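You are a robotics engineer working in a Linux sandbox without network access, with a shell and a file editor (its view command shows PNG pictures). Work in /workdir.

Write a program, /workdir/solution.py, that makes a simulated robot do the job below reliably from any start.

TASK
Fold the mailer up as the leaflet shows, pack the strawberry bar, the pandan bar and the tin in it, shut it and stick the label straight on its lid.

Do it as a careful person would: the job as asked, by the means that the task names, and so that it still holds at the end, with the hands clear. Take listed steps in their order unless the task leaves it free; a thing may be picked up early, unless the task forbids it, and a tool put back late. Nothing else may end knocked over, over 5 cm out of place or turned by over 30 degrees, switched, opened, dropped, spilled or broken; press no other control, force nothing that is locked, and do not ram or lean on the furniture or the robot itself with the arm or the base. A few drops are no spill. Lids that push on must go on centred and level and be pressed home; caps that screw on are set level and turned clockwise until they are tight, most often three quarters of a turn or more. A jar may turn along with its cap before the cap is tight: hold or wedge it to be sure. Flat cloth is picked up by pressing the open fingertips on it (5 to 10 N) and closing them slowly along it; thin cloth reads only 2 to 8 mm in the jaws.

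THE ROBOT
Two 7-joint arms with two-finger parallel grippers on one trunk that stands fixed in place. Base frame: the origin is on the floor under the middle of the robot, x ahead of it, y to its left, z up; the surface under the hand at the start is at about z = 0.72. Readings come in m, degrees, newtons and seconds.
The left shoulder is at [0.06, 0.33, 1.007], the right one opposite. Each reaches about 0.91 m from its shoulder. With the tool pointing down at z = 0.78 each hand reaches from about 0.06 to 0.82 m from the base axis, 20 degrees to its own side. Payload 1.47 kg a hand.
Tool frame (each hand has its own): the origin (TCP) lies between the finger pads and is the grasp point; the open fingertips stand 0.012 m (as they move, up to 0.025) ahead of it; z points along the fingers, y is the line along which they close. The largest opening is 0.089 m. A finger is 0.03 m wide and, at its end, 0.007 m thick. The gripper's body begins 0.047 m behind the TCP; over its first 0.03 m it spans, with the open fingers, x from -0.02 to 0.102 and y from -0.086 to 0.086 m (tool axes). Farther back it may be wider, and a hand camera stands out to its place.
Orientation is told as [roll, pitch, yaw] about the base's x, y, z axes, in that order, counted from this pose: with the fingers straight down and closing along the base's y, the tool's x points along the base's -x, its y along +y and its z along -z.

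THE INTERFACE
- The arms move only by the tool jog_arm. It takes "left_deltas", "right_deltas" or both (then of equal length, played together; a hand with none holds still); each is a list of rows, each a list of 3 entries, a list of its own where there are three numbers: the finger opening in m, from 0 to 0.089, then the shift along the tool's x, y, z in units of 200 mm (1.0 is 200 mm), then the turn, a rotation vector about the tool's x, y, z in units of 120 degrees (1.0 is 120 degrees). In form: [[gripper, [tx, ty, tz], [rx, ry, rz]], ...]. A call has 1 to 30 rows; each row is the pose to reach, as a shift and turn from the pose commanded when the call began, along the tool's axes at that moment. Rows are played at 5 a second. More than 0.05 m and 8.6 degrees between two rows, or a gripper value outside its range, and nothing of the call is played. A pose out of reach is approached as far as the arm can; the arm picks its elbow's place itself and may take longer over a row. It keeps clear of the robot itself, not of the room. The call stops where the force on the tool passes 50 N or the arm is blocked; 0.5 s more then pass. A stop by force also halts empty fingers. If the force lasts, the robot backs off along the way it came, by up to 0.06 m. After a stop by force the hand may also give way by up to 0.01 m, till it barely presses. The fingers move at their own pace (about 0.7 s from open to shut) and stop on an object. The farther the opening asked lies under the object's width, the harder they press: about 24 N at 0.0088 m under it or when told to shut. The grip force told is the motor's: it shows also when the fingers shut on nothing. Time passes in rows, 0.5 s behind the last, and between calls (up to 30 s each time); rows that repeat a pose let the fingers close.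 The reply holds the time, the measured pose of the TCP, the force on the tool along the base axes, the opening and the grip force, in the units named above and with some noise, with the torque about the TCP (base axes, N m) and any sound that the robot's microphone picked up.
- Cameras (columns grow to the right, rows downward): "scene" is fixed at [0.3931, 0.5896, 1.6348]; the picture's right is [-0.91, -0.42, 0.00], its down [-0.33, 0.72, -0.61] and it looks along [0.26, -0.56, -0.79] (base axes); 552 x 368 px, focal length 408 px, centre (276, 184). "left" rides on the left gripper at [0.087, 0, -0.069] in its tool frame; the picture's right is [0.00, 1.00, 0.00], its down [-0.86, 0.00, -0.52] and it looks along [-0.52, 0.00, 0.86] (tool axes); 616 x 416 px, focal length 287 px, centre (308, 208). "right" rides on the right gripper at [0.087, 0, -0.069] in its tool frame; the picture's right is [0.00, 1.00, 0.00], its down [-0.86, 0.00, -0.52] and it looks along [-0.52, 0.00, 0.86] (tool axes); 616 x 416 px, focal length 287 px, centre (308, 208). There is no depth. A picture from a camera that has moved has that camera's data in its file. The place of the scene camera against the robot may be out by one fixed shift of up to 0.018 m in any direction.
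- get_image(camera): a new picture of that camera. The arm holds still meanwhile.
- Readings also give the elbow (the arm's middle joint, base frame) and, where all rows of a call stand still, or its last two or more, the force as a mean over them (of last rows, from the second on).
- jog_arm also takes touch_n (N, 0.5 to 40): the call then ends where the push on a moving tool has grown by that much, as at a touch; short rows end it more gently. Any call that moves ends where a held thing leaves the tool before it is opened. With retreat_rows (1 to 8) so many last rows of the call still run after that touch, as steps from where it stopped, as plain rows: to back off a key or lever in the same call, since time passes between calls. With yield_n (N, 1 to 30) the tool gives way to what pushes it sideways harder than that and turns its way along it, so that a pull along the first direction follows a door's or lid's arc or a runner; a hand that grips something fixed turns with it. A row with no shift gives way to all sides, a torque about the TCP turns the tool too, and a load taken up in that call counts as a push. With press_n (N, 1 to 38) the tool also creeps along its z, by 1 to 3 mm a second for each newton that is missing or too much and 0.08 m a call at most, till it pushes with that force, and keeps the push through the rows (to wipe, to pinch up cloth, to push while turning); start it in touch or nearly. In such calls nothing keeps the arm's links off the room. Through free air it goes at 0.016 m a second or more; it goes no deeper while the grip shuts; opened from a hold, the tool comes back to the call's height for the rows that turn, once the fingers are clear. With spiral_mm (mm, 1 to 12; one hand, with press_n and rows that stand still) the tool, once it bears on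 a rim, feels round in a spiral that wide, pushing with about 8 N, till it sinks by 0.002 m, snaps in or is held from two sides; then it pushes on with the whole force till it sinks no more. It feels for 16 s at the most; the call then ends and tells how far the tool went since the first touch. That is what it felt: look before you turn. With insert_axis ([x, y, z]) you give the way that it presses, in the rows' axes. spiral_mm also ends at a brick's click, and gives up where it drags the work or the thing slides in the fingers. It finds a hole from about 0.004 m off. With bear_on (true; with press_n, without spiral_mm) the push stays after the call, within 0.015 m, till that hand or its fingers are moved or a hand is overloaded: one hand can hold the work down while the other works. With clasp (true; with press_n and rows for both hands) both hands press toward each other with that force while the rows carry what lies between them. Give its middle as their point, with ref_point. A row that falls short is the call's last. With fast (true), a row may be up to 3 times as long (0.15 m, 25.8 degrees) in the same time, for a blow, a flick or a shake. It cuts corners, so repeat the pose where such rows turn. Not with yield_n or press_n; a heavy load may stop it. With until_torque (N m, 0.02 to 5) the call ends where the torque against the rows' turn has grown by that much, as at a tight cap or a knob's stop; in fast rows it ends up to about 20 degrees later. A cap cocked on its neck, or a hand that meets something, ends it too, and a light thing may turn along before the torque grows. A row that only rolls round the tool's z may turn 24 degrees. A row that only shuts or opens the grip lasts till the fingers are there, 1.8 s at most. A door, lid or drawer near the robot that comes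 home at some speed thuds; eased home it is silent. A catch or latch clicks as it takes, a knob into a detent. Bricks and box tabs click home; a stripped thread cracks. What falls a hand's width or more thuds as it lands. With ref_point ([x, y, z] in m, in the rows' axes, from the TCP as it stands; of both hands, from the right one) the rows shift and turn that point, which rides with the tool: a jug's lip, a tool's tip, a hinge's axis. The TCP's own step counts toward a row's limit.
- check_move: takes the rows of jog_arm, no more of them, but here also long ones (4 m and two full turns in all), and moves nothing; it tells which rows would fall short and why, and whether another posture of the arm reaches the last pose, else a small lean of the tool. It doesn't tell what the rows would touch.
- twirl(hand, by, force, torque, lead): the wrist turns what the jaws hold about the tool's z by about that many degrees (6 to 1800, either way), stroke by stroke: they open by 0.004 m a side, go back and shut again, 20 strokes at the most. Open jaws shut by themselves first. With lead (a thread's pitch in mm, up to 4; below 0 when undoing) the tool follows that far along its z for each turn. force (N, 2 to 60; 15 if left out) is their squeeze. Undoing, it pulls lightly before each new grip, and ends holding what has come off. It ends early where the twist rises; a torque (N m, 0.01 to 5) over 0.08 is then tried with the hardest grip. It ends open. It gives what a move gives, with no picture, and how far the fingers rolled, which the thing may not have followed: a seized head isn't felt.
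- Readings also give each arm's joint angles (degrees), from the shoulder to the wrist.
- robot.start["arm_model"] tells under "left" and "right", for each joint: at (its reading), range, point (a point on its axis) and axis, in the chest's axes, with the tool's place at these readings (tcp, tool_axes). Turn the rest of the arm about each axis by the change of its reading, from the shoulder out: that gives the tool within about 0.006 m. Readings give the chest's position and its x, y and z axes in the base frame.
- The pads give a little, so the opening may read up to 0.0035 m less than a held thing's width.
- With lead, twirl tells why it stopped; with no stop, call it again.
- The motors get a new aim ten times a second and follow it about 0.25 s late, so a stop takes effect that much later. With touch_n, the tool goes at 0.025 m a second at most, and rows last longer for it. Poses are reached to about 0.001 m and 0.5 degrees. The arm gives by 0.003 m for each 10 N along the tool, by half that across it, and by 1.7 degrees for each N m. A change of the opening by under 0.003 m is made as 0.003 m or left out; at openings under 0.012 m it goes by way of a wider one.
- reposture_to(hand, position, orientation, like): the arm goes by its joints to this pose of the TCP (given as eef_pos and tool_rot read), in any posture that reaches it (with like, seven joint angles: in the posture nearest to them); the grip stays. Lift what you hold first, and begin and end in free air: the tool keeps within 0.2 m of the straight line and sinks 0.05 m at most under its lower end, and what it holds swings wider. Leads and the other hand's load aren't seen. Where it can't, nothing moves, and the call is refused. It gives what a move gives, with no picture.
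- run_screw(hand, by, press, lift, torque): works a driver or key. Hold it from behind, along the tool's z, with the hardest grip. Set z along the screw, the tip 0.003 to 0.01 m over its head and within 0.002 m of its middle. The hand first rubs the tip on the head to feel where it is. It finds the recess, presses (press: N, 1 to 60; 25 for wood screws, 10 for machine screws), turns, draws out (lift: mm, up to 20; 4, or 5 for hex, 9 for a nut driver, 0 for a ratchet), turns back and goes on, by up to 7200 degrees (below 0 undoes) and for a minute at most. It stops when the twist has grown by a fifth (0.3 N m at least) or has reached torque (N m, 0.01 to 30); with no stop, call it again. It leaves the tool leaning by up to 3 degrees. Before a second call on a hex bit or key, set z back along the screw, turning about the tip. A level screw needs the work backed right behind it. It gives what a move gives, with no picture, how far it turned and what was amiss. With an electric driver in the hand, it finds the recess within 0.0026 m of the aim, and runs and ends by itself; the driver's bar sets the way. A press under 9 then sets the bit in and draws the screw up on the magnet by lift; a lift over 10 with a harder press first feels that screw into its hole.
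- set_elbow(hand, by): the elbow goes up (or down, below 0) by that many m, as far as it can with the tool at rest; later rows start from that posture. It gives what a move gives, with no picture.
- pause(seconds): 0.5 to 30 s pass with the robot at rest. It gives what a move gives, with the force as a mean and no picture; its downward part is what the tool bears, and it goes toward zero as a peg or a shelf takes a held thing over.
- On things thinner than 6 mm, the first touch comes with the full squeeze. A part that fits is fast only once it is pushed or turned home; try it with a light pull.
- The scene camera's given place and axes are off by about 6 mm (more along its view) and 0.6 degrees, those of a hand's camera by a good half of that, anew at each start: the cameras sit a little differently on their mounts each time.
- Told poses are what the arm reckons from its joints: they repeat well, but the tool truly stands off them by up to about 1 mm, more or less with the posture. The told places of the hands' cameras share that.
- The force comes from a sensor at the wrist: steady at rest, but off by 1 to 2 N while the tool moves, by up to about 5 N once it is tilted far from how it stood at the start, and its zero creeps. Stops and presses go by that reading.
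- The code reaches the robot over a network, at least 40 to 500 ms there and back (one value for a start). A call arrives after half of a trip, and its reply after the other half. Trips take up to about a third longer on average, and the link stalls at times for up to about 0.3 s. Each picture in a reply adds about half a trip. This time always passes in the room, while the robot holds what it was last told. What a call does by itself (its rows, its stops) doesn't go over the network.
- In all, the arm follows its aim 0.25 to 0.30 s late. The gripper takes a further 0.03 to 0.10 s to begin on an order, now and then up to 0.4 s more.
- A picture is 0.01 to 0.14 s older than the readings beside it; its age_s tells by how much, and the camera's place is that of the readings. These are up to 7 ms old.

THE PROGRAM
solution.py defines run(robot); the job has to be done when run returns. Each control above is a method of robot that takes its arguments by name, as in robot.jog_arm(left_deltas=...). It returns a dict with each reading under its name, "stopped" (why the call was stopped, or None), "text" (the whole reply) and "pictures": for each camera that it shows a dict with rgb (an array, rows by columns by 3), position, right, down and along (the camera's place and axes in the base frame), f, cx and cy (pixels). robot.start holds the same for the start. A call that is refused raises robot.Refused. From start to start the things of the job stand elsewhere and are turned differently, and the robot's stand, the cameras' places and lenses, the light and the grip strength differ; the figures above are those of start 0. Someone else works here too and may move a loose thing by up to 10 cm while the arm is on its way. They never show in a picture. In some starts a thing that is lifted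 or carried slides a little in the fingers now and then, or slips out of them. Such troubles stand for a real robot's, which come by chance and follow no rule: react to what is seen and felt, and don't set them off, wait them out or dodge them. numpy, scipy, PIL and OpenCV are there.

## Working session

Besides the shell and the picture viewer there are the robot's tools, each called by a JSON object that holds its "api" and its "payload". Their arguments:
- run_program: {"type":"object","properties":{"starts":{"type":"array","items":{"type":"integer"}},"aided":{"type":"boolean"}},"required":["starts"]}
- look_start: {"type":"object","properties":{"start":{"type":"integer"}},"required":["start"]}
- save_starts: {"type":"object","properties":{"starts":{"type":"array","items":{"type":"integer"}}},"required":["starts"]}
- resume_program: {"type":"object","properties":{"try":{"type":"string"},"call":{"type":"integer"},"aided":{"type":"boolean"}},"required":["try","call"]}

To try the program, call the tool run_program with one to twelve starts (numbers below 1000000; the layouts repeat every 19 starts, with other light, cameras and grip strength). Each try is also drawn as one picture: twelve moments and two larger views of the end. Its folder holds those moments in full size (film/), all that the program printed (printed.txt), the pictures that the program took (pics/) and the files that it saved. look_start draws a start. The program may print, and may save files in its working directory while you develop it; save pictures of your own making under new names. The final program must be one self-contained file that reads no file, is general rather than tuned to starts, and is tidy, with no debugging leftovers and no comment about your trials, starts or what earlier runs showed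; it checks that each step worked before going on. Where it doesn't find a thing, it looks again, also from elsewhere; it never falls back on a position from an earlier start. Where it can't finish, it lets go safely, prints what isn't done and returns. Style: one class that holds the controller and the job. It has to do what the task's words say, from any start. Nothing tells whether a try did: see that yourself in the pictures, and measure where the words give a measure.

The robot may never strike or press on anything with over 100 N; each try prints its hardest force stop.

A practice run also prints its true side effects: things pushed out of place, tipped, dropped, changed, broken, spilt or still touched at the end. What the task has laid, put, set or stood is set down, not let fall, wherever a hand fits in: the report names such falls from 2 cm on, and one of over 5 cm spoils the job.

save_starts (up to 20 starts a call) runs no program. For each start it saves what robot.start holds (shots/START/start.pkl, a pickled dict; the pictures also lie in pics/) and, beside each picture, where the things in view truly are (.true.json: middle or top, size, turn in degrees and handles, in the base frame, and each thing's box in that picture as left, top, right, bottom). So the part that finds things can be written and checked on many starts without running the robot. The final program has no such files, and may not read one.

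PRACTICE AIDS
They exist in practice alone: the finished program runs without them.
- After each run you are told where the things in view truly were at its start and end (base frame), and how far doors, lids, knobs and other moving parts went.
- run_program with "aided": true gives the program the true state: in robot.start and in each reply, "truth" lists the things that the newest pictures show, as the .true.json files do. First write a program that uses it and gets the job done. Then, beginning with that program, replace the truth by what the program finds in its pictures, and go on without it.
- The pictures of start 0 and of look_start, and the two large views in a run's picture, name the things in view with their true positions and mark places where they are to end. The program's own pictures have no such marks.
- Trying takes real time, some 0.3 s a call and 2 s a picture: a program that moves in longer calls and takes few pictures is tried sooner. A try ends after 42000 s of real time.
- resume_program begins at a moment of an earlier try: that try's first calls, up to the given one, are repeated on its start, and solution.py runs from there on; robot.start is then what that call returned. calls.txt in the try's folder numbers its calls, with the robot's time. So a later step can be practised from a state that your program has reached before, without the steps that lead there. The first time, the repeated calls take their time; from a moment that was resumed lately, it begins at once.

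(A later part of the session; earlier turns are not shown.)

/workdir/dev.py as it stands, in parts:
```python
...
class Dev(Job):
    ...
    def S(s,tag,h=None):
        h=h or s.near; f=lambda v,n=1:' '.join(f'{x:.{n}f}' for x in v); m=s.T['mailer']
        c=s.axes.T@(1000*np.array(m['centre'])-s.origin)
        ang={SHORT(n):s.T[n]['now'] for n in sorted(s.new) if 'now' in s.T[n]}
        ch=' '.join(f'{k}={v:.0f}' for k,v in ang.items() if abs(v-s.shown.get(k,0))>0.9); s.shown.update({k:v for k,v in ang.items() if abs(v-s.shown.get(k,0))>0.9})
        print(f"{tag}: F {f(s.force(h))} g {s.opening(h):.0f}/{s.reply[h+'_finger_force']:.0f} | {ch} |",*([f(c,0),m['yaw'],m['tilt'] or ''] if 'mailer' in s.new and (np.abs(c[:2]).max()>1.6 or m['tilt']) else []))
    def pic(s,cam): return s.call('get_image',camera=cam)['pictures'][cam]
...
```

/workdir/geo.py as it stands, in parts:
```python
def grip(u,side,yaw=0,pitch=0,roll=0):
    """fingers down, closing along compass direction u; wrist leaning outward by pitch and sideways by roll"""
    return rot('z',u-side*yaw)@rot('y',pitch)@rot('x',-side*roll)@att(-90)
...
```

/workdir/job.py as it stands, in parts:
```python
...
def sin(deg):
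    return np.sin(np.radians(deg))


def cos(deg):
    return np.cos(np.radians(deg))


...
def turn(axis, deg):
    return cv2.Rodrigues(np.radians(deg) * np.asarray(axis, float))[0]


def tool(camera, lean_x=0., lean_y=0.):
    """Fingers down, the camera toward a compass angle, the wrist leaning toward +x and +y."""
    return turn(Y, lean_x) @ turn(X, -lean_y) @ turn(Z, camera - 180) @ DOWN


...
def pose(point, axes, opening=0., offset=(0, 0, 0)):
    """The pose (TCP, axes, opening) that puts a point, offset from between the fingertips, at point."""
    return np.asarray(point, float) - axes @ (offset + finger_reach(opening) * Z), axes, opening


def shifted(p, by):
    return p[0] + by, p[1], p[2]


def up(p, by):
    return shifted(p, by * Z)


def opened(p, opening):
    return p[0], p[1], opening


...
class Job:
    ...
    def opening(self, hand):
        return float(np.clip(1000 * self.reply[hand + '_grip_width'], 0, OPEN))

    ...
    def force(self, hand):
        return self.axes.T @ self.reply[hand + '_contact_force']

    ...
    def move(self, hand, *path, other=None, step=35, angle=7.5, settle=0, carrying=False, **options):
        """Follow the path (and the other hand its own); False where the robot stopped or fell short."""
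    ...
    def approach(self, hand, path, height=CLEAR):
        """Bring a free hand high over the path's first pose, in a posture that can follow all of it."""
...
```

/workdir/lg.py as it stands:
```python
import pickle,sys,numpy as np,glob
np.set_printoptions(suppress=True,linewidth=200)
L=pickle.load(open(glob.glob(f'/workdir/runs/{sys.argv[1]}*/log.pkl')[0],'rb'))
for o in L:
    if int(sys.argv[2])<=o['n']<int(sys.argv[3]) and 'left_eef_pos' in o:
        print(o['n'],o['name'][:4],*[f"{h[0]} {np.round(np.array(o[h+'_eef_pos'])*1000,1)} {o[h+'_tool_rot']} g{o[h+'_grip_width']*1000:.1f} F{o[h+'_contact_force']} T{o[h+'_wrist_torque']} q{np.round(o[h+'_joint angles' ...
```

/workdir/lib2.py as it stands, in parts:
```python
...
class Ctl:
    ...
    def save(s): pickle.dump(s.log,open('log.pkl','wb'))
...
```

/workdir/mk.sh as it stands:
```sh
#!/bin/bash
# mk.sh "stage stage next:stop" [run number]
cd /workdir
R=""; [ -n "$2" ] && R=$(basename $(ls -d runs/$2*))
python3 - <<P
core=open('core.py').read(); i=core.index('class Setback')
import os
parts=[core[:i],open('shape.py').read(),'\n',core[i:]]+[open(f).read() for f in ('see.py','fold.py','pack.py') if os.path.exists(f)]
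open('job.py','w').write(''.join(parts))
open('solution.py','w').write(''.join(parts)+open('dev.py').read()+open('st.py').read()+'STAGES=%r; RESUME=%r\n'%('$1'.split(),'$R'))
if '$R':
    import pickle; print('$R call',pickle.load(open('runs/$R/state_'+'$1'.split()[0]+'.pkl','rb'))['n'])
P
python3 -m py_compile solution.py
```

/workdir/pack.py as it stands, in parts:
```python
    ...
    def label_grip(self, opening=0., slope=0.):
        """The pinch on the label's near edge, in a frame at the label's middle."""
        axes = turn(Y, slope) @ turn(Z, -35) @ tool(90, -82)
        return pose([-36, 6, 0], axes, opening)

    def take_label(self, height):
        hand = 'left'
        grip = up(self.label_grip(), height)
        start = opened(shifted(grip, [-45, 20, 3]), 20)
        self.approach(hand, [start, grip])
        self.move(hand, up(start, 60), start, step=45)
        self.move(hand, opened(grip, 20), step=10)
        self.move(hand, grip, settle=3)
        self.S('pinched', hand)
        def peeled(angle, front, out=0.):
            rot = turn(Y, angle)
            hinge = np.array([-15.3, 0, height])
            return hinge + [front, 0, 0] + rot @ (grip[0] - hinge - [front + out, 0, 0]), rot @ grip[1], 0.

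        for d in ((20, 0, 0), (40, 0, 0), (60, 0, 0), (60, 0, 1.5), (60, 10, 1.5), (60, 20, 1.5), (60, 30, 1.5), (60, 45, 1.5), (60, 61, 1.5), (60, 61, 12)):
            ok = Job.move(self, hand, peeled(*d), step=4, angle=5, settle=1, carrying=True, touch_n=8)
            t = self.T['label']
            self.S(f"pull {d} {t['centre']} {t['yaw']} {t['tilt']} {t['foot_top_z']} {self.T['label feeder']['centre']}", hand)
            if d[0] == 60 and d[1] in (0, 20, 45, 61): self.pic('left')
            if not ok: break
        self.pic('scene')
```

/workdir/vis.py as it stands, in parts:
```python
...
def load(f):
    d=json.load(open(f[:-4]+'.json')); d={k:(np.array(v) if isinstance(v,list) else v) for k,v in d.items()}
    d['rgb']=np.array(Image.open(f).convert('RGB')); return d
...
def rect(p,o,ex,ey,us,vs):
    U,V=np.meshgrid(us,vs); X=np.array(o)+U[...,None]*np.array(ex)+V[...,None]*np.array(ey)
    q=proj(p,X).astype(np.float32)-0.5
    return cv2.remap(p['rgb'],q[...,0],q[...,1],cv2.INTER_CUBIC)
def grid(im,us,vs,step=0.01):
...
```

```bash
cd /workdir && ls runs/051*/pics; python3 lg.py 051 383 392 left | cut -c1-120; python3 - <<'E'
from PIL import Image
import glob
W=Image.new('RGB',(1300,640))
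fs=sorted(glob.glob('runs/051_start8/pics/*_left.png'))[-2:]
for i,f in enumerate(fs):
    im=Image.open(f).crop((130,0,450,325)).rotate(90,expand=True).resize((650,640),Image.LANCZOS)
    W.paste(im.point(lambda v:255*(v/255)**0.6),(650*i,0))
W.save('v/a.png')
E
```

```text
444_scene.json
444_scene.png
452_left.json
452_left.png
454_left.json
454_left.png
456_scene.json
456_scene.png
383 jog_ l [492.7 360.7 799.5] [82.4, -0.5, -123.1] g1.5 F[1.8, 2.9, 2.3] T[-0.55, -0.13, -0.46] q[-31  27  -3 149 113  
384 jog_ l [496.9 361.4 813.6] [66.1, -11.6, -121.3] g1.1 F[1.6, 3.3, 2.8] T[-0.59, -0.1, -0.3] q[-25  13  -1 150 109  6
385 jog_ l [505.1 362.  825.6] [48.2, -21.6, -116.3] g0.9 F[1.1, 1.9, 4.1] T[-0.41, -0.05, -0.24] q[-20   8   1 144  90 
386 jog_ l [516.5 361.8 832.7] [27.2, -29.6, -107.1] g0.4 F[2.4, 2.6, 3.0] T[-0.27, -0.07, -0.07] q[-17  10   0 135  61 
388 jog_ l [516.2 361.7 833. ] [27.3, -29.6, -107.1] g0.4 F[4.8, 2.8, 0.7] T[-0.25, -0.12, -0.07] q[-17   9   0 135  61 
390 jog_ l [516.4 361.2 835.1] [26.2, -30.0, -106.5] g0.4 F[-1.2, 2.3, 0.8] T[-0.26, 0.12, -0.06] q[-17   9   0 135  60 
```

View /workdir/v/a.png

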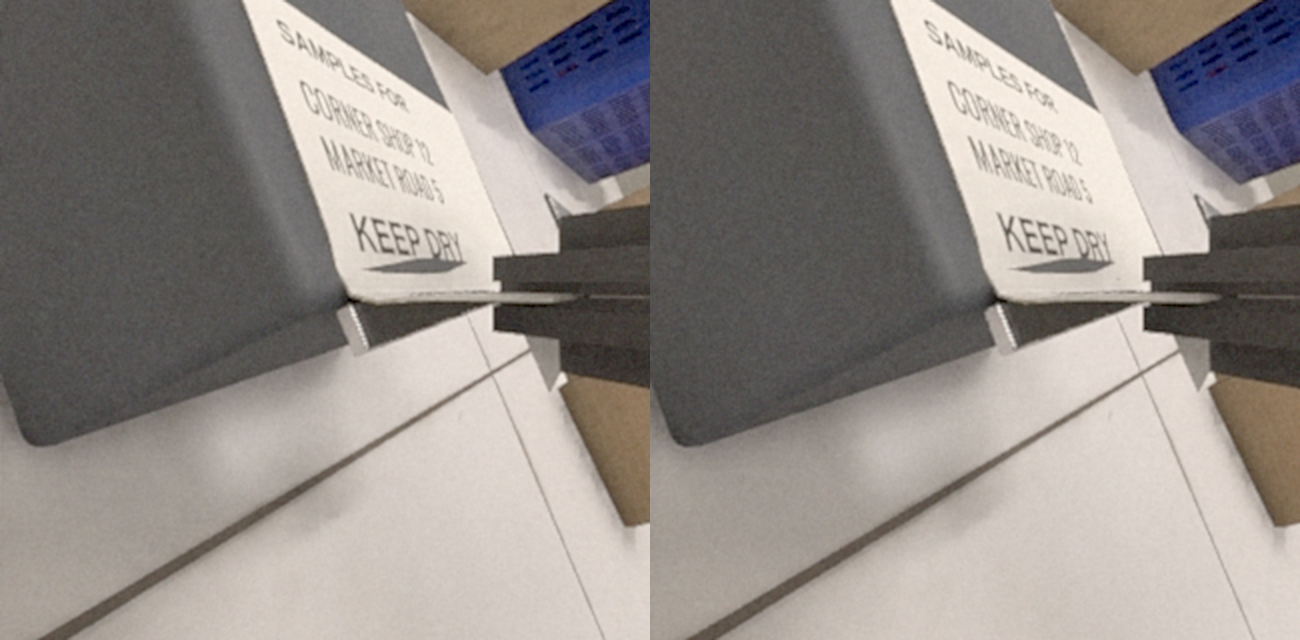

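```bash
cd /workdir && python3 - <<'E'
s=open('pack.py').read()
i=s.index("        def peeled(")
s=s[:i]+'''        def peeled(angle, second=0., third=0., out=0.):
            rot = turn(Y, angle)
            hinge = np.array([46 - 30.7 * (cos(second) + cos(third)), 0, height + 30.7 * (sin(second) + sin(third)) + out])
            return hinge + rot @ (grip[0] - [-15.3, 0, height]), rot @ grip[1], 0.

        self.move(hand, peeled(20), peeled(40), peeled(60), peeled(80), step=8, settle=2, carrying=True)
        self.S('80', hand)
        for d in ((80, 4), (80, 8), (80, 12), (80, 18), (80, 30), (80, 55), (80, 80), (80, 80, 8), (80, 80, 18), (80, 80, 45), (80, 80, 80), (80, 80, 80, 20)):
            self.move(hand, peeled(*d), step=4, angle=5, settle=1, carrying=True)
            t = self.T['label']; f = self.force(hand)
            print(d, f.round(1), t['centre'], t['foot_top_z'], self.T['label feeder']['centre'])
            if d[1:] in ((30,), (80, 18), (80, 80, 20)): self.pic('left')
            if np.linalg.norm(f - [2, 2.5, 3]) > 16: break
        self.pic('left')
'''
open('pack.py','w').write(s)
E
./mk.sh "peel next:stop" 050
```

```text
050_start8 call 379
```

{"api": "resume_program", "payload": {"try": "050_start8", "call": 379, "aided": true}}

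```text
start 8: the program ran to its end; ended at 753 s after 13 calls; force stops 0; side effects: none; picture: runs/052_start8/film.png
truly, at the start (base frame, m): mailer middle [0.415, 0.062, 0.721], turned -90.0 degrees; strawberry bar middle [0.591, -0.286, 0.735], turned 170.0 degrees; mailer inside top [0.419, 0.062, 0.723], turned -90.0 degrees; pandan bar middle [0.58, -0.359, 0.735], turned 173.0 degrees; tin middle [0.479, -0.305, 0.738], turned 172.0 degrees; label middle [0.549, 0.342, 0.795], turned -88.0 degrees; mailer left back ear middle [0.508, 0.177, 0.721], turned to 0.0 degrees (shut 90.0, open 0.0); mailer left lid wing middle [0.601, 0.171, 0.721], turned to 0.0 degrees (shut 90.0, open 0.0); mailer back wall middle [0.509, 0.061, 0.721], turned to -0.0 degrees (shut 90.0, open 0.0); mailer left outer wall middle [0.415, 0.193, 0.721], turned to -0.0 degrees (shut 90.0, open 0.0); mailer left wall top middle [0.416, 0.234, 0.721], turned to 0.0 degrees (shut 90.0, open 0.0); mailer lid middle [0.601, 0.061, 0.721], turned to -0.0 degrees (shut 90.0, open 0.0); label feeder middle [0.586, 0.343, 0.757], turned -88.0 degrees; mailer left inner wall middle [0.416, 0.274, 0.721], turned to 0.0 degrees (shut 90.0, open 0.0); mailer left front ear middle [0.323, 0.178, 0.721], turned to -0.0 degrees (shut 90.0, open 0.0); mailer tuck flap middle [0.69, 0.06, 0.721], turned to -0.0 degrees (shut 90.0, open 0.0)
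truly, at the end (base frame, m): pandan bar middle [0.551, -0.271, 0.735], turned -138.0 degrees; label middle [0.546, 0.341, 0.795], turned -92.0 degrees; label feeder middle [0.586, 0.343, 0.757], turned -88.0 degrees; yellow t-shirt middle [0.671, 0.603, 0.752], its own corners (two of the hem, then the upper outer ends) [[0.675, 0.524, 0.721], [0.668, 0.596, 0.721], [0.769, 0.652, 0.721], [0.594, 0.548, 0.721]], the middle of its top edge [0.694, 0.687, 0.725], 21% lying open; mailer leaflet middle [0.861, 0.314, 0.853], turned -99.0 degrees; mailer right wall top middle [0.434, -0.149, 0.797], turned to 88.8 degrees (shut 90.0, open 0.0); mailer left wall top middle [0.41, 0.03, 0.796], turned to 93.7 degrees (shut 90.0, open 0.0); mailer left outer wall middle [0.409, 0.033, 0.759], turned to 89.7 degrees (shut 90.0, open 0.0); sample board middle [0.547, -0.31, 0.723], turned 172.0 degrees; mailer right outer wall middle [0.435, -0.152, 0.759], turned to 89.6 degrees (shut 90.0, open 0.0); mailer right lid wing middle [0.435, -0.141, 0.766], turned to 89.2 degrees (shut 90.0, open 0.0); mailer right inner wall middle [0.434, -0.145, 0.76], turned to 90.6 degrees (shut 90.0, open 0.0); mailer lid middle [0.422, -0.059, 0.794], turned to 91.5 degrees (shut 90.0, open 0.0); mailer back wall middle [0.477, -0.052, 0.759], turned to 90.9 degrees (shut 90.0, open 0.0); mailer front wall middle [0.366, -0.067, 0.759], turned to 89.4 degrees (shut 90.0, open 0.0); mailer tuck flap middle [0.369, -0.067, 0.758], turned to 88.2 degrees (shut 90.0, open 0.0)
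truly, parts that move: mailer left back ear turns from 90 (shut) to 0 (open) degrees: 0 at the start, 0 to 0 on the way, 0 at the end; mailer left lid wing turns from 90 (shut) to 0 (open) degrees: 0 at the start, 0 to 0 on the way, 0 at the end; mailer back wall turns from 90 (shut) to 0 (open) degrees: -0 at the start, -0 to 90.9 on the way, 90.9 at the end; mailer left outer wall turns from 90 (shut) to 0 (open) degrees: -0 at the start, -0 to 89.7 on the way, 89.7 at the end; mailer left wall top turns from 90 (shut) to 0 (open) degrees: 0 at the start, 0 to 93.7 on the way, 93.7 at the end; mailer lid turns from 90 (shut) to 0 (open) degrees: -0 at the start, -0 to 91.5 on the way, 91.5 at the end; mailer left inner wall turns from 90 (shut) to 0 (open) degrees: 0 at the start, 0 to 0 on the way, 0 at the end; mailer left front ear turns from 90 (shut) to 0 (open) degrees: -0 at the start, -0 to -0 on the way, -0 at the end
== peel @379 t=733
  ease left 14 [-35 -33  -4 161  94  69 -38]
pinched: F 1.8 2.6 2.6 g 2/24 |  |
80: F -0.9 3.0 0.8 g 0/23 |  |
(80, 4) [-0.6  3.8 -2.9] [0.546, 0.341, 0.811] [0.795, 0.826] [0.586, 0.343, 0.757]
(80, 8) [-2.2  2.  -4.3] [0.546, 0.341, 0.811] [0.795, 0.826] [0.586, 0.343, 0.757]
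(80, 12) [-2.7  2.1 -4.2] [0.546, 0.341, 0.811] [0.795, 0.826] [0.586, 0.343, 0.757]
(80, 18) [-4.5  2.8 -4.8] [0.546, 0.341, 0.811] [0.795, 0.826] [0.586, 0.343, 0.757]
(80, 30) [-4.2  1.9 -7.3] [0.546, 0.341, 0.811] [0.795, 0.827] [0.586, 0.343, 0.758]
  !391 stopped in row 5 (left hand): the held thing left the tool; the commanded pose is now the measured one
STOP: F 0.6 1.6 0.3 g 0/23 |  |
SETBACK move stopped
```

```bash
cd /workdir && ls runs/052*/pics; python3 - <<'E'
from PIL import Image
import glob
W=Image.new('RGB',(1400,900))
fs=[sorted(glob.glob('runs/051_start8/pics/*_left.png'))[-2]]+sorted(glob.glob('runs/052_start8/pics/*_left.png'))[-1:]
for i,f in enumerate(fs):
    im=Image.open(f).crop((275,130,365,310)).rotate(90,expand=True).resize((900,450),Image.BICUBIC)
    W.paste(im.point(lambda v:255*(v/255)**0.8),(0,450*i))
    W.paste(Image.open(f).rotate(90,expand=True).crop((0,100,416,550)),(920,450*i))
W.save('v/a.png')
E
```

```text
445_scene.json
445_scene.png
456_left.json
456_left.png
458_scene.json
458_scene.png
```

View /workdir/v/a.png

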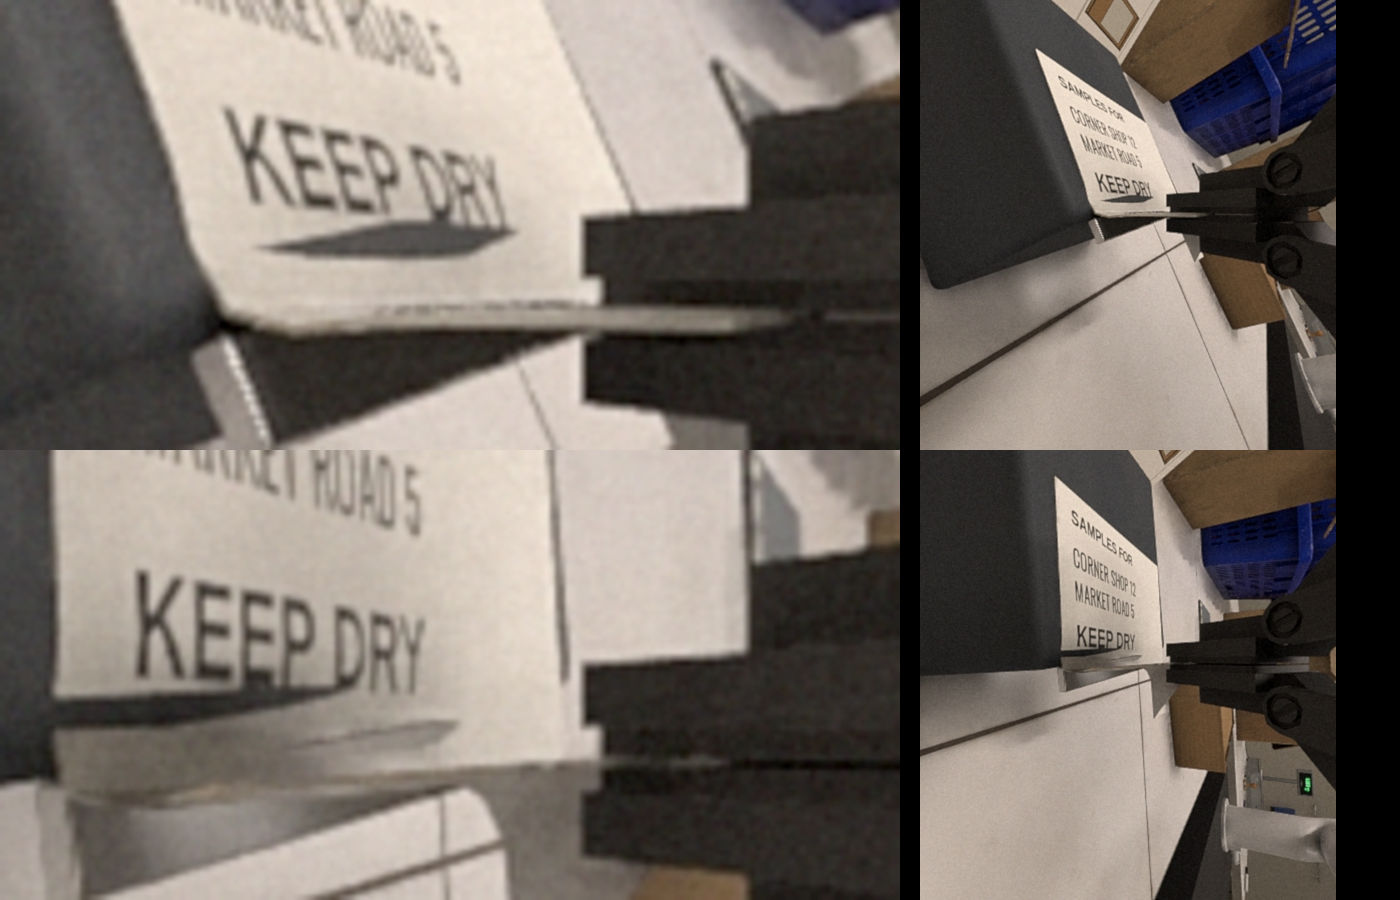

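```bash
cd /workdir && python3 - <<'E'
from vis import *
ims=[]
for f in ('runs/052_start8/pics/445_scene.png','runs/051_start8/pics/452_left.png','runs/052_start8/pics/456_left.png'):
    p=load(f); c,s=np.cos(np.radians(2)),np.sin(np.radians(2)); us=np.linspace(-.08,.11,456); vs=np.linspace(.08,-.08,384)
    ims.append(grid(rect(p,[.549,.342,.795],[c,s,0],[-s,c,0],us,vs),us,vs))
Image.fromarray(np.hstack(ims)).save('v/a.png')
E
python3 - <<'E'
from PIL import Image
a=Image.open('/workdir/v/a.png'); b=Image.open('/workdir/runs/052_start8/film.png').crop((0,600,1280,1000))
W=Image.new('RGB',(1368,790)); W.paste(a,(0,0)); W.paste(b,(0,388)); W.save('/workdir/v/a.png')
E
```

```text
(no output)
```

View /workdir/v/a.png

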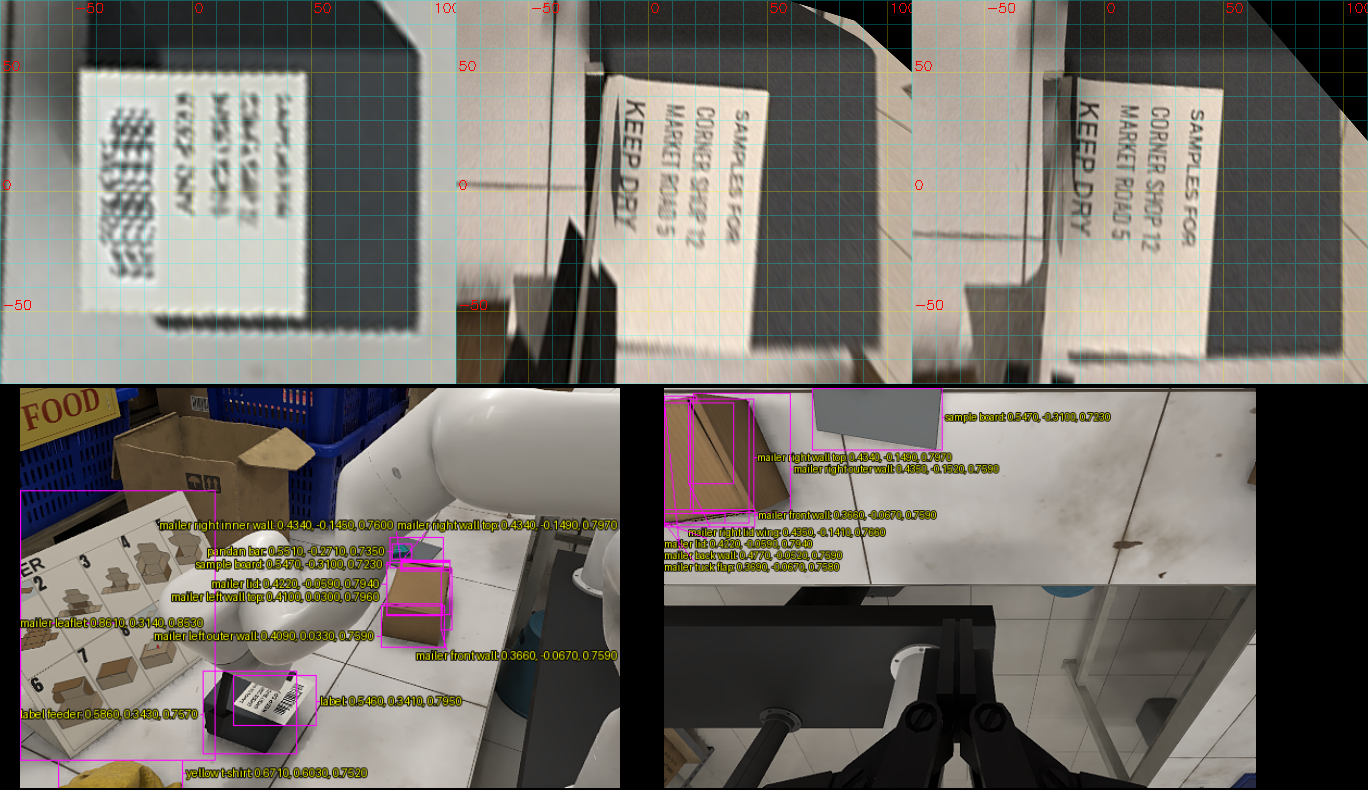

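```bash
cd /workdir && python3 - <<'E'
s=open('pack.py').read()
i=s.index("        def peeled(")
s=s[:i]+'''        f0 = self.force(hand)
        def go(d):
            Job.move(self, hand, shifted(grip, d), step=2, settle=1, carrying=True)
            t = self.T['label']; f = self.force(hand) - f0
            print(d, f.round(1), round(self.opening(hand), 1), t['centre'], t['yaw'], t['foot_top_z'], self.T['label feeder']['centre'])
            return np.linalg.norm(f)
        for d in ([-1, 0, 1], [-2, 0, 1], [-3, 0, 1], [-5, 0, 1], [-10, 0, 2], [-20, 0, 4], [-40, 0, 8], [-70, 0, 20], [-70, 0, 60]):
            if go(d) > 6: break
        self.pic('left')
        if d[0] > -20:
            for d in ([0, 0, 1], [0, 0, 3], [0, 0, 6], [1, 0, 9], [2, 0, 12], [4, 0, 16], [7, 0, 22], [14, 0, 32], [25, 0, 50], [45, 0, 75]):
                if go(d) > 7: break
            self.pic('left')
'''
s=s.replace("tool(90, -82)","tool(90, -89)").replace("return pose([-36, 6, 0], axes, opening)","return pose([-36, 4, 0], axes, opening)")
open('pack.py','w').write(s)
E
./mk.sh "peel next:stop" 050
```

```text
050_start8 call 379
```

{"api": "resume_program", "payload": {"try": "050_start8", "call": 379, "aided": true}}

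```text
start 8: the program ran to its end; ended at 749 s after 12 calls; force stops 0; side effects: address is still touched; picture: runs/053_start8/film.png
truly, at the start (base frame, m): mailer middle [0.415, 0.062, 0.721], turned -90.0 degrees; strawberry bar middle [0.591, -0.286, 0.735], turned 170.0 degrees; mailer inside top [0.419, 0.062, 0.723], turned -90.0 degrees; pandan bar middle [0.58, -0.359, 0.735], turned 173.0 degrees; tin middle [0.479, -0.305, 0.738], turned 172.0 degrees; label middle [0.549, 0.342, 0.795], turned -88.0 degrees; mailer left back ear middle [0.508, 0.177, 0.721], turned to 0.0 degrees (shut 90.0, open 0.0); mailer left lid wing middle [0.601, 0.171, 0.721], turned to 0.0 degrees (shut 90.0, open 0.0); mailer back wall middle [0.509, 0.061, 0.721], turned to -0.0 degrees (shut 90.0, open 0.0); mailer left outer wall middle [0.415, 0.193, 0.721], turned to -0.0 degrees (shut 90.0, open 0.0); mailer left wall top middle [0.416, 0.234, 0.721], turned to 0.0 degrees (shut 90.0, open 0.0); mailer lid middle [0.601, 0.061, 0.721], turned to -0.0 degrees (shut 90.0, open 0.0); label feeder middle [0.586, 0.343, 0.757], turned -88.0 degrees; mailer left inner wall middle [0.416, 0.274, 0.721], turned to 0.0 degrees (shut 90.0, open 0.0); mailer left front ear middle [0.323, 0.178, 0.721], turned to -0.0 degrees (shut 90.0, open 0.0); mailer tuck flap middle [0.69, 0.06, 0.721], turned to -0.0 degrees (shut 90.0, open 0.0)
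truly, at the end (base frame, m): pandan bar middle [0.551, -0.271, 0.735], turned -138.0 degrees; label middle [0.55, 0.341, 0.798], turned -88.0 degrees; label feeder middle [0.586, 0.342, 0.758], turned -88.0 degrees; yellow t-shirt middle [0.671, 0.603, 0.752], its own corners (two of the hem, then the upper outer ends) [[0.675, 0.524, 0.721], [0.668, 0.596, 0.721], [0.769, 0.652, 0.721], [0.594, 0.548, 0.721]], the middle of its top edge [0.694, 0.687, 0.725], 21% lying open; mailer left outer wall middle [0.409, 0.033, 0.759], turned to 89.7 degrees (shut 90.0, open 0.0); mailer leaflet middle [0.861, 0.314, 0.853], turned -99.0 degrees; mailer right wall top middle [0.434, -0.149, 0.797], turned to 88.8 degrees (shut 90.0, open 0.0); sample board middle [0.547, -0.31, 0.723], turned 172.0 degrees; mailer right outer wall middle [0.435, -0.152, 0.759], turned to 89.6 degrees (shut 90.0, open 0.0); mailer right lid wing middle [0.435, -0.141, 0.766], turned to 89.2 degrees (shut 90.0, open 0.0); mailer back wall middle [0.477, -0.052, 0.759], turned to 90.9 degrees (shut 90.0, open 0.0); mailer lid middle [0.422, -0.059, 0.794], turned to 91.5 degrees (shut 90.0, open 0.0); mailer front wall middle [0.366, -0.067, 0.759], turned to 89.4 degrees (shut 90.0, open 0.0); mailer tuck flap middle [0.369, -0.067, 0.758], turned to 88.2 degrees (shut 90.0, open 0.0)
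truly, parts that move: mailer left back ear turns from 90 (shut) to 0 (open) degrees: 0 at the start, 0 to 0 on the way, 0 at the end; mailer left lid wing turns from 90 (shut) to 0 (open) degrees: 0 at the start, 0 to 0 on the way, 0 at the end; mailer back wall turns from 90 (shut) to 0 (open) degrees: -0 at the start, -0 to 90.9 on the way, 90.9 at the end; mailer left outer wall turns from 90 (shut) to 0 (open) degrees: -0 at the start, -0 to 89.7 on the way, 89.7 at the end; mailer left wall top turns from 90 (shut) to 0 (open) degrees: 0 at the start, 0 to 93.7 on the way, 93.7 at the end; mailer lid turns from 90 (shut) to 0 (open) degrees: -0 at the start, -0 to 91.5 on the way, 91.5 at the end; mailer left inner wall turns from 90 (shut) to 0 (open) degrees: 0 at the start, 0 to 0 on the way, 0 at the end; mailer left front ear turns from 90 (shut) to 0 (open) degrees: -0 at the start, -0 to -0 on the way, -0 at the end
== peel @379 t=733
  ease left 12 [-38 -29  -4 163  99  76 -45]
pinched: F 1.7 2.5 -0.1 g 0/24 |  |
[-1, 0, 1] [ 3.6  0.6 -0.2] 0.4 [0.549, 0.342, 0.795] -88.0 [0.794, 0.796] [0.586, 0.343, 0.757]
[-2, 0, 1] [ 5.6  1.6 -0.2] 0.4 [0.549, 0.342, 0.795] -88.0 [0.794, 0.796] [0.586, 0.343, 0.757]
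[-3, 0, 1] [ 6.8  0.4 -0.2] 0.4 [0.549, 0.342, 0.795] -88.0 [0.794, 0.796] [0.586, 0.343, 0.757]
[0, 0, 1] [-0.1  1.9  0. ] 0.4 [0.549, 0.342, 0.795] -88.0 [0.794, 0.796] [0.586, 0.343, 0.757]
[0, 0, 3] [ 0.3  2.9 -5.4] 0.4 [0.549, 0.342, 0.795] -88.0 [0.794, 0.797] [0.586, 0.343, 0.757]
[0, 0, 6] [  1.9   0.4 -12.1] 0.9 [0.55, 0.341, 0.798] -88.0 [0.796, 0.799] [0.586, 0.342, 0.758]
== next @391 t=748
```

```bash
cd /workdir && python3 - <<'E'
s=open('pack.py').read()
i=s.index("    def take_label(")
s=s[:i]+'''    def take_label(self, height):
        hand = 'left'
        grip = shifted(self.label_grip(), [-4, 0, height + 4])
        start = opened(shifted(grip, [-45, 20, -2]), 20)
        self.approach(hand, [start, grip])
        self.move(hand, up(start, 60), start, step=45)
        self.move(hand, opened(up(grip, -2), 20), step=10, settle=2)
        f0 = self.force(hand)
        def go(d, g=0):
            Job.move(self, hand, opened(shifted(grip, d), g), step=2, settle=1, carrying=True)
            t = self.T['label']; f = self.force(hand) - f0
            print(d, g, f.round(1), round(self.opening(hand), 1), t['centre'], t['yaw'], t['foot_top_z'], self.T['label feeder']['centre'])
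            return np.linalg.norm(f)
        go([0, 0, 4], 20); go([0, 0, 8], 20); go([0, 0, 12], 20)
        self.pic('left')
        go([0, 0, 8], 12); go([0, 0, 2], 0)
        self.pic('left')
        for d in ([-2, 0, 2], [-4, 0, 2], [-7, 0, 3], [-20, 0, 4], [-40, 0, 8], [-70, 0, 20], [-70, 0, 60]):
            if go(d) > 6: break
        self.pic('left')
'''
open('pack.py','w').write(s)
E
./mk.sh "peel next:stop" 050
```

```text
050_start8 call 379
```

{"api": "resume_program", "payload": {"try": "050_start8", "call": 379, "aided": true}}

```text
start 8: the program ran to its end; ended at 749 s after 13 calls; force stops 0; side effects: address is still touched; picture: runs/054_start8/film.png
truly, at the start (base frame, m): mailer middle [0.415, 0.062, 0.721], turned -90.0 degrees; strawberry bar middle [0.591, -0.286, 0.735], turned 170.0 degrees; mailer inside top [0.419, 0.062, 0.723], turned -90.0 degrees; pandan bar middle [0.58, -0.359, 0.735], turned 173.0 degrees; tin middle [0.479, -0.305, 0.738], turned 172.0 degrees; label middle [0.549, 0.342, 0.795], turned -88.0 degrees; mailer left back ear middle [0.508, 0.177, 0.721], turned to 0.0 degrees (shut 90.0, open 0.0); mailer left lid wing middle [0.601, 0.171, 0.721], turned to 0.0 degrees (shut 90.0, open 0.0); mailer back wall middle [0.509, 0.061, 0.721], turned to -0.0 degrees (shut 90.0, open 0.0); mailer left outer wall middle [0.415, 0.193, 0.721], turned to -0.0 degrees (shut 90.0, open 0.0); mailer left wall top middle [0.416, 0.234, 0.721], turned to 0.0 degrees (shut 90.0, open 0.0); mailer lid middle [0.601, 0.061, 0.721], turned to -0.0 degrees (shut 90.0, open 0.0); label feeder middle [0.586, 0.343, 0.757], turned -88.0 degrees; mailer left inner wall middle [0.416, 0.274, 0.721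], turned to 0.0 degrees (shut 90.0, open 0.0); mailer left front ear middle [0.323, 0.178, 0.721], turned to -0.0 degrees (shut 90.0, open 0.0); mailer tuck flap middle [0.69, 0.06, 0.721], turned to -0.0 degrees (shut 90.0, open 0.0)
truly, at the end (base frame, m): pandan bar middle [0.551, -0.271, 0.735], turned -138.0 degrees; label middle [0.548, 0.342, 0.797], turned -88.0 degrees; label feeder middle [0.585, 0.343, 0.758], turned -88.0 degrees; yellow t-shirt middle [0.671, 0.603, 0.752], its own corners (two of the hem, then the upper outer ends) [[0.675, 0.524, 0.721], [0.668, 0.596, 0.721], [0.769, 0.652, 0.721], [0.594, 0.548, 0.721]], the middle of its top edge [0.694, 0.687, 0.725], 21% lying open; mailer left outer wall middle [0.409, 0.033, 0.759], turned to 89.7 degrees (shut 90.0, open 0.0); mailer right wall top middle [0.434, -0.149, 0.797], turned to 88.8 degrees (shut 90.0, open 0.0); mailer leaflet middle [0.861, 0.314, 0.853], turned -99.0 degrees; sample board middle [0.547, -0.31, 0.723], turned 172.0 degrees; mailer right outer wall middle [0.435, -0.152, 0.759], turned to 89.6 degrees (shut 90.0, open 0.0); mailer right lid wing middle [0.435, -0.141, 0.766], turned to 89.2 degrees (shut 90.0, open 0.0); mailer back wall middle [0.477, -0.052, 0.759], turned to 90.9 degrees (shut 90.0, open 0.0); mailer lid middle [0.422, -0.059, 0.794], turned to 91.5 degrees (shut 90.0, open 0.0); mailer tuck flap middle [0.369, -0.067, 0.758], turned to 88.2 degrees (shut 90.0, open 0.0); mailer front wall middle [0.366, -0.067, 0.759], turned to 89.4 degrees (shut 90.0, open 0.0)
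truly, parts that move: mailer left back ear turns from 90 (shut) to 0 (open) degrees: 0 at the start, 0 to 0 on the way, 0 at the end; mailer left lid wing turns from 90 (shut) to 0 (open) degrees: 0 at the start, 0 to 0 on the way, 0 at the end; mailer back wall turns from 90 (shut) to 0 (open) degrees: -0 at the start, -0 to 90.9 on the way, 90.9 at the end; mailer left outer wall turns from 90 (shut) to 0 (open) degrees: -0 at the start, -0 to 89.7 on the way, 89.7 at the end; mailer left wall top turns from 90 (shut) to 0 (open) degrees: 0 at the start, 0 to 93.7 on the way, 93.7 at the end; mailer lid turns from 90 (shut) to 0 (open) degrees: -0 at the start, -0 to 91.5 on the way, 91.5 at the end; mailer left inner wall turns from 90 (shut) to 0 (open) degrees: 0 at the start, 0 to 0 on the way, 0 at the end; mailer left front ear turns from 90 (shut) to 0 (open) degrees: -0 at the start, -0 to -0 on the way, -0 at the end
== peel @379 t=733
  ease left 11 [-38 -30  -4 164  99  77 -44]
[0, 0, 4] 20 [ 0.1 -0.  -0.1] 20.0 [0.549, 0.342, 0.795] -88.0 [0.794, 0.796] [0.586, 0.343, 0.757]
[0, 0, 8] 20 [ 0.1 -0.1 -0.1] 20.0 [0.549, 0.342, 0.797] -88.0 [0.794, 0.799] [0.586, 0.343, 0.757]
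[0, 0, 12] 20 [ 0.   0.1 -0.2] 20.0 [0.55, 0.342, 0.8] -88.0 [0.794, 0.805] [0.586, 0.343, 0.757]
[0, 0, 8] 12 [ 0.1 -0.1 -0.2] 12.1 [0.55, 0.342, 0.8] -88.0 [0.794, 0.806] [0.586, 0.343, 0.757]
[0, 0, 2] 0 [-1.1 -1.3 -3.8] 0.9 [0.55, 0.342, 0.798] -88.0 [0.796, 0.799] [0.587, 0.343, 0.758]
[-2, 0, 2] 0 [ 0.5 -1.7 -5.1] 1.5 [0.549, 0.342, 0.797] -88.0 [0.795, 0.8] [0.586, 0.343, 0.758]
[-4, 0, 2] 0 [ 5.7 -2.4 -5.8] 1.5 [0.548, 0.342, 0.797] -88.0 [0.794, 0.8] [0.585, 0.343, 0.757]
== next @392 t=749
```

```bash
cd /workdir && python3 - <<'E'
from PIL import Image
import glob
W=Image.new('RGB',(1300,960))
for i,f in enumerate(sorted(glob.glob('runs/054_start8/pics/*_left.png'))[-3:]):
    im=Image.open(f).crop((265,0,345,325)).rotate(90,expand=True).resize((1300,320),Image.LANCZOS)
    W.paste(im.point(lambda v:255*(v/255)**0.6),(0,320*i))
W.save('v/a.png')
E
```

```text
(no output)
```

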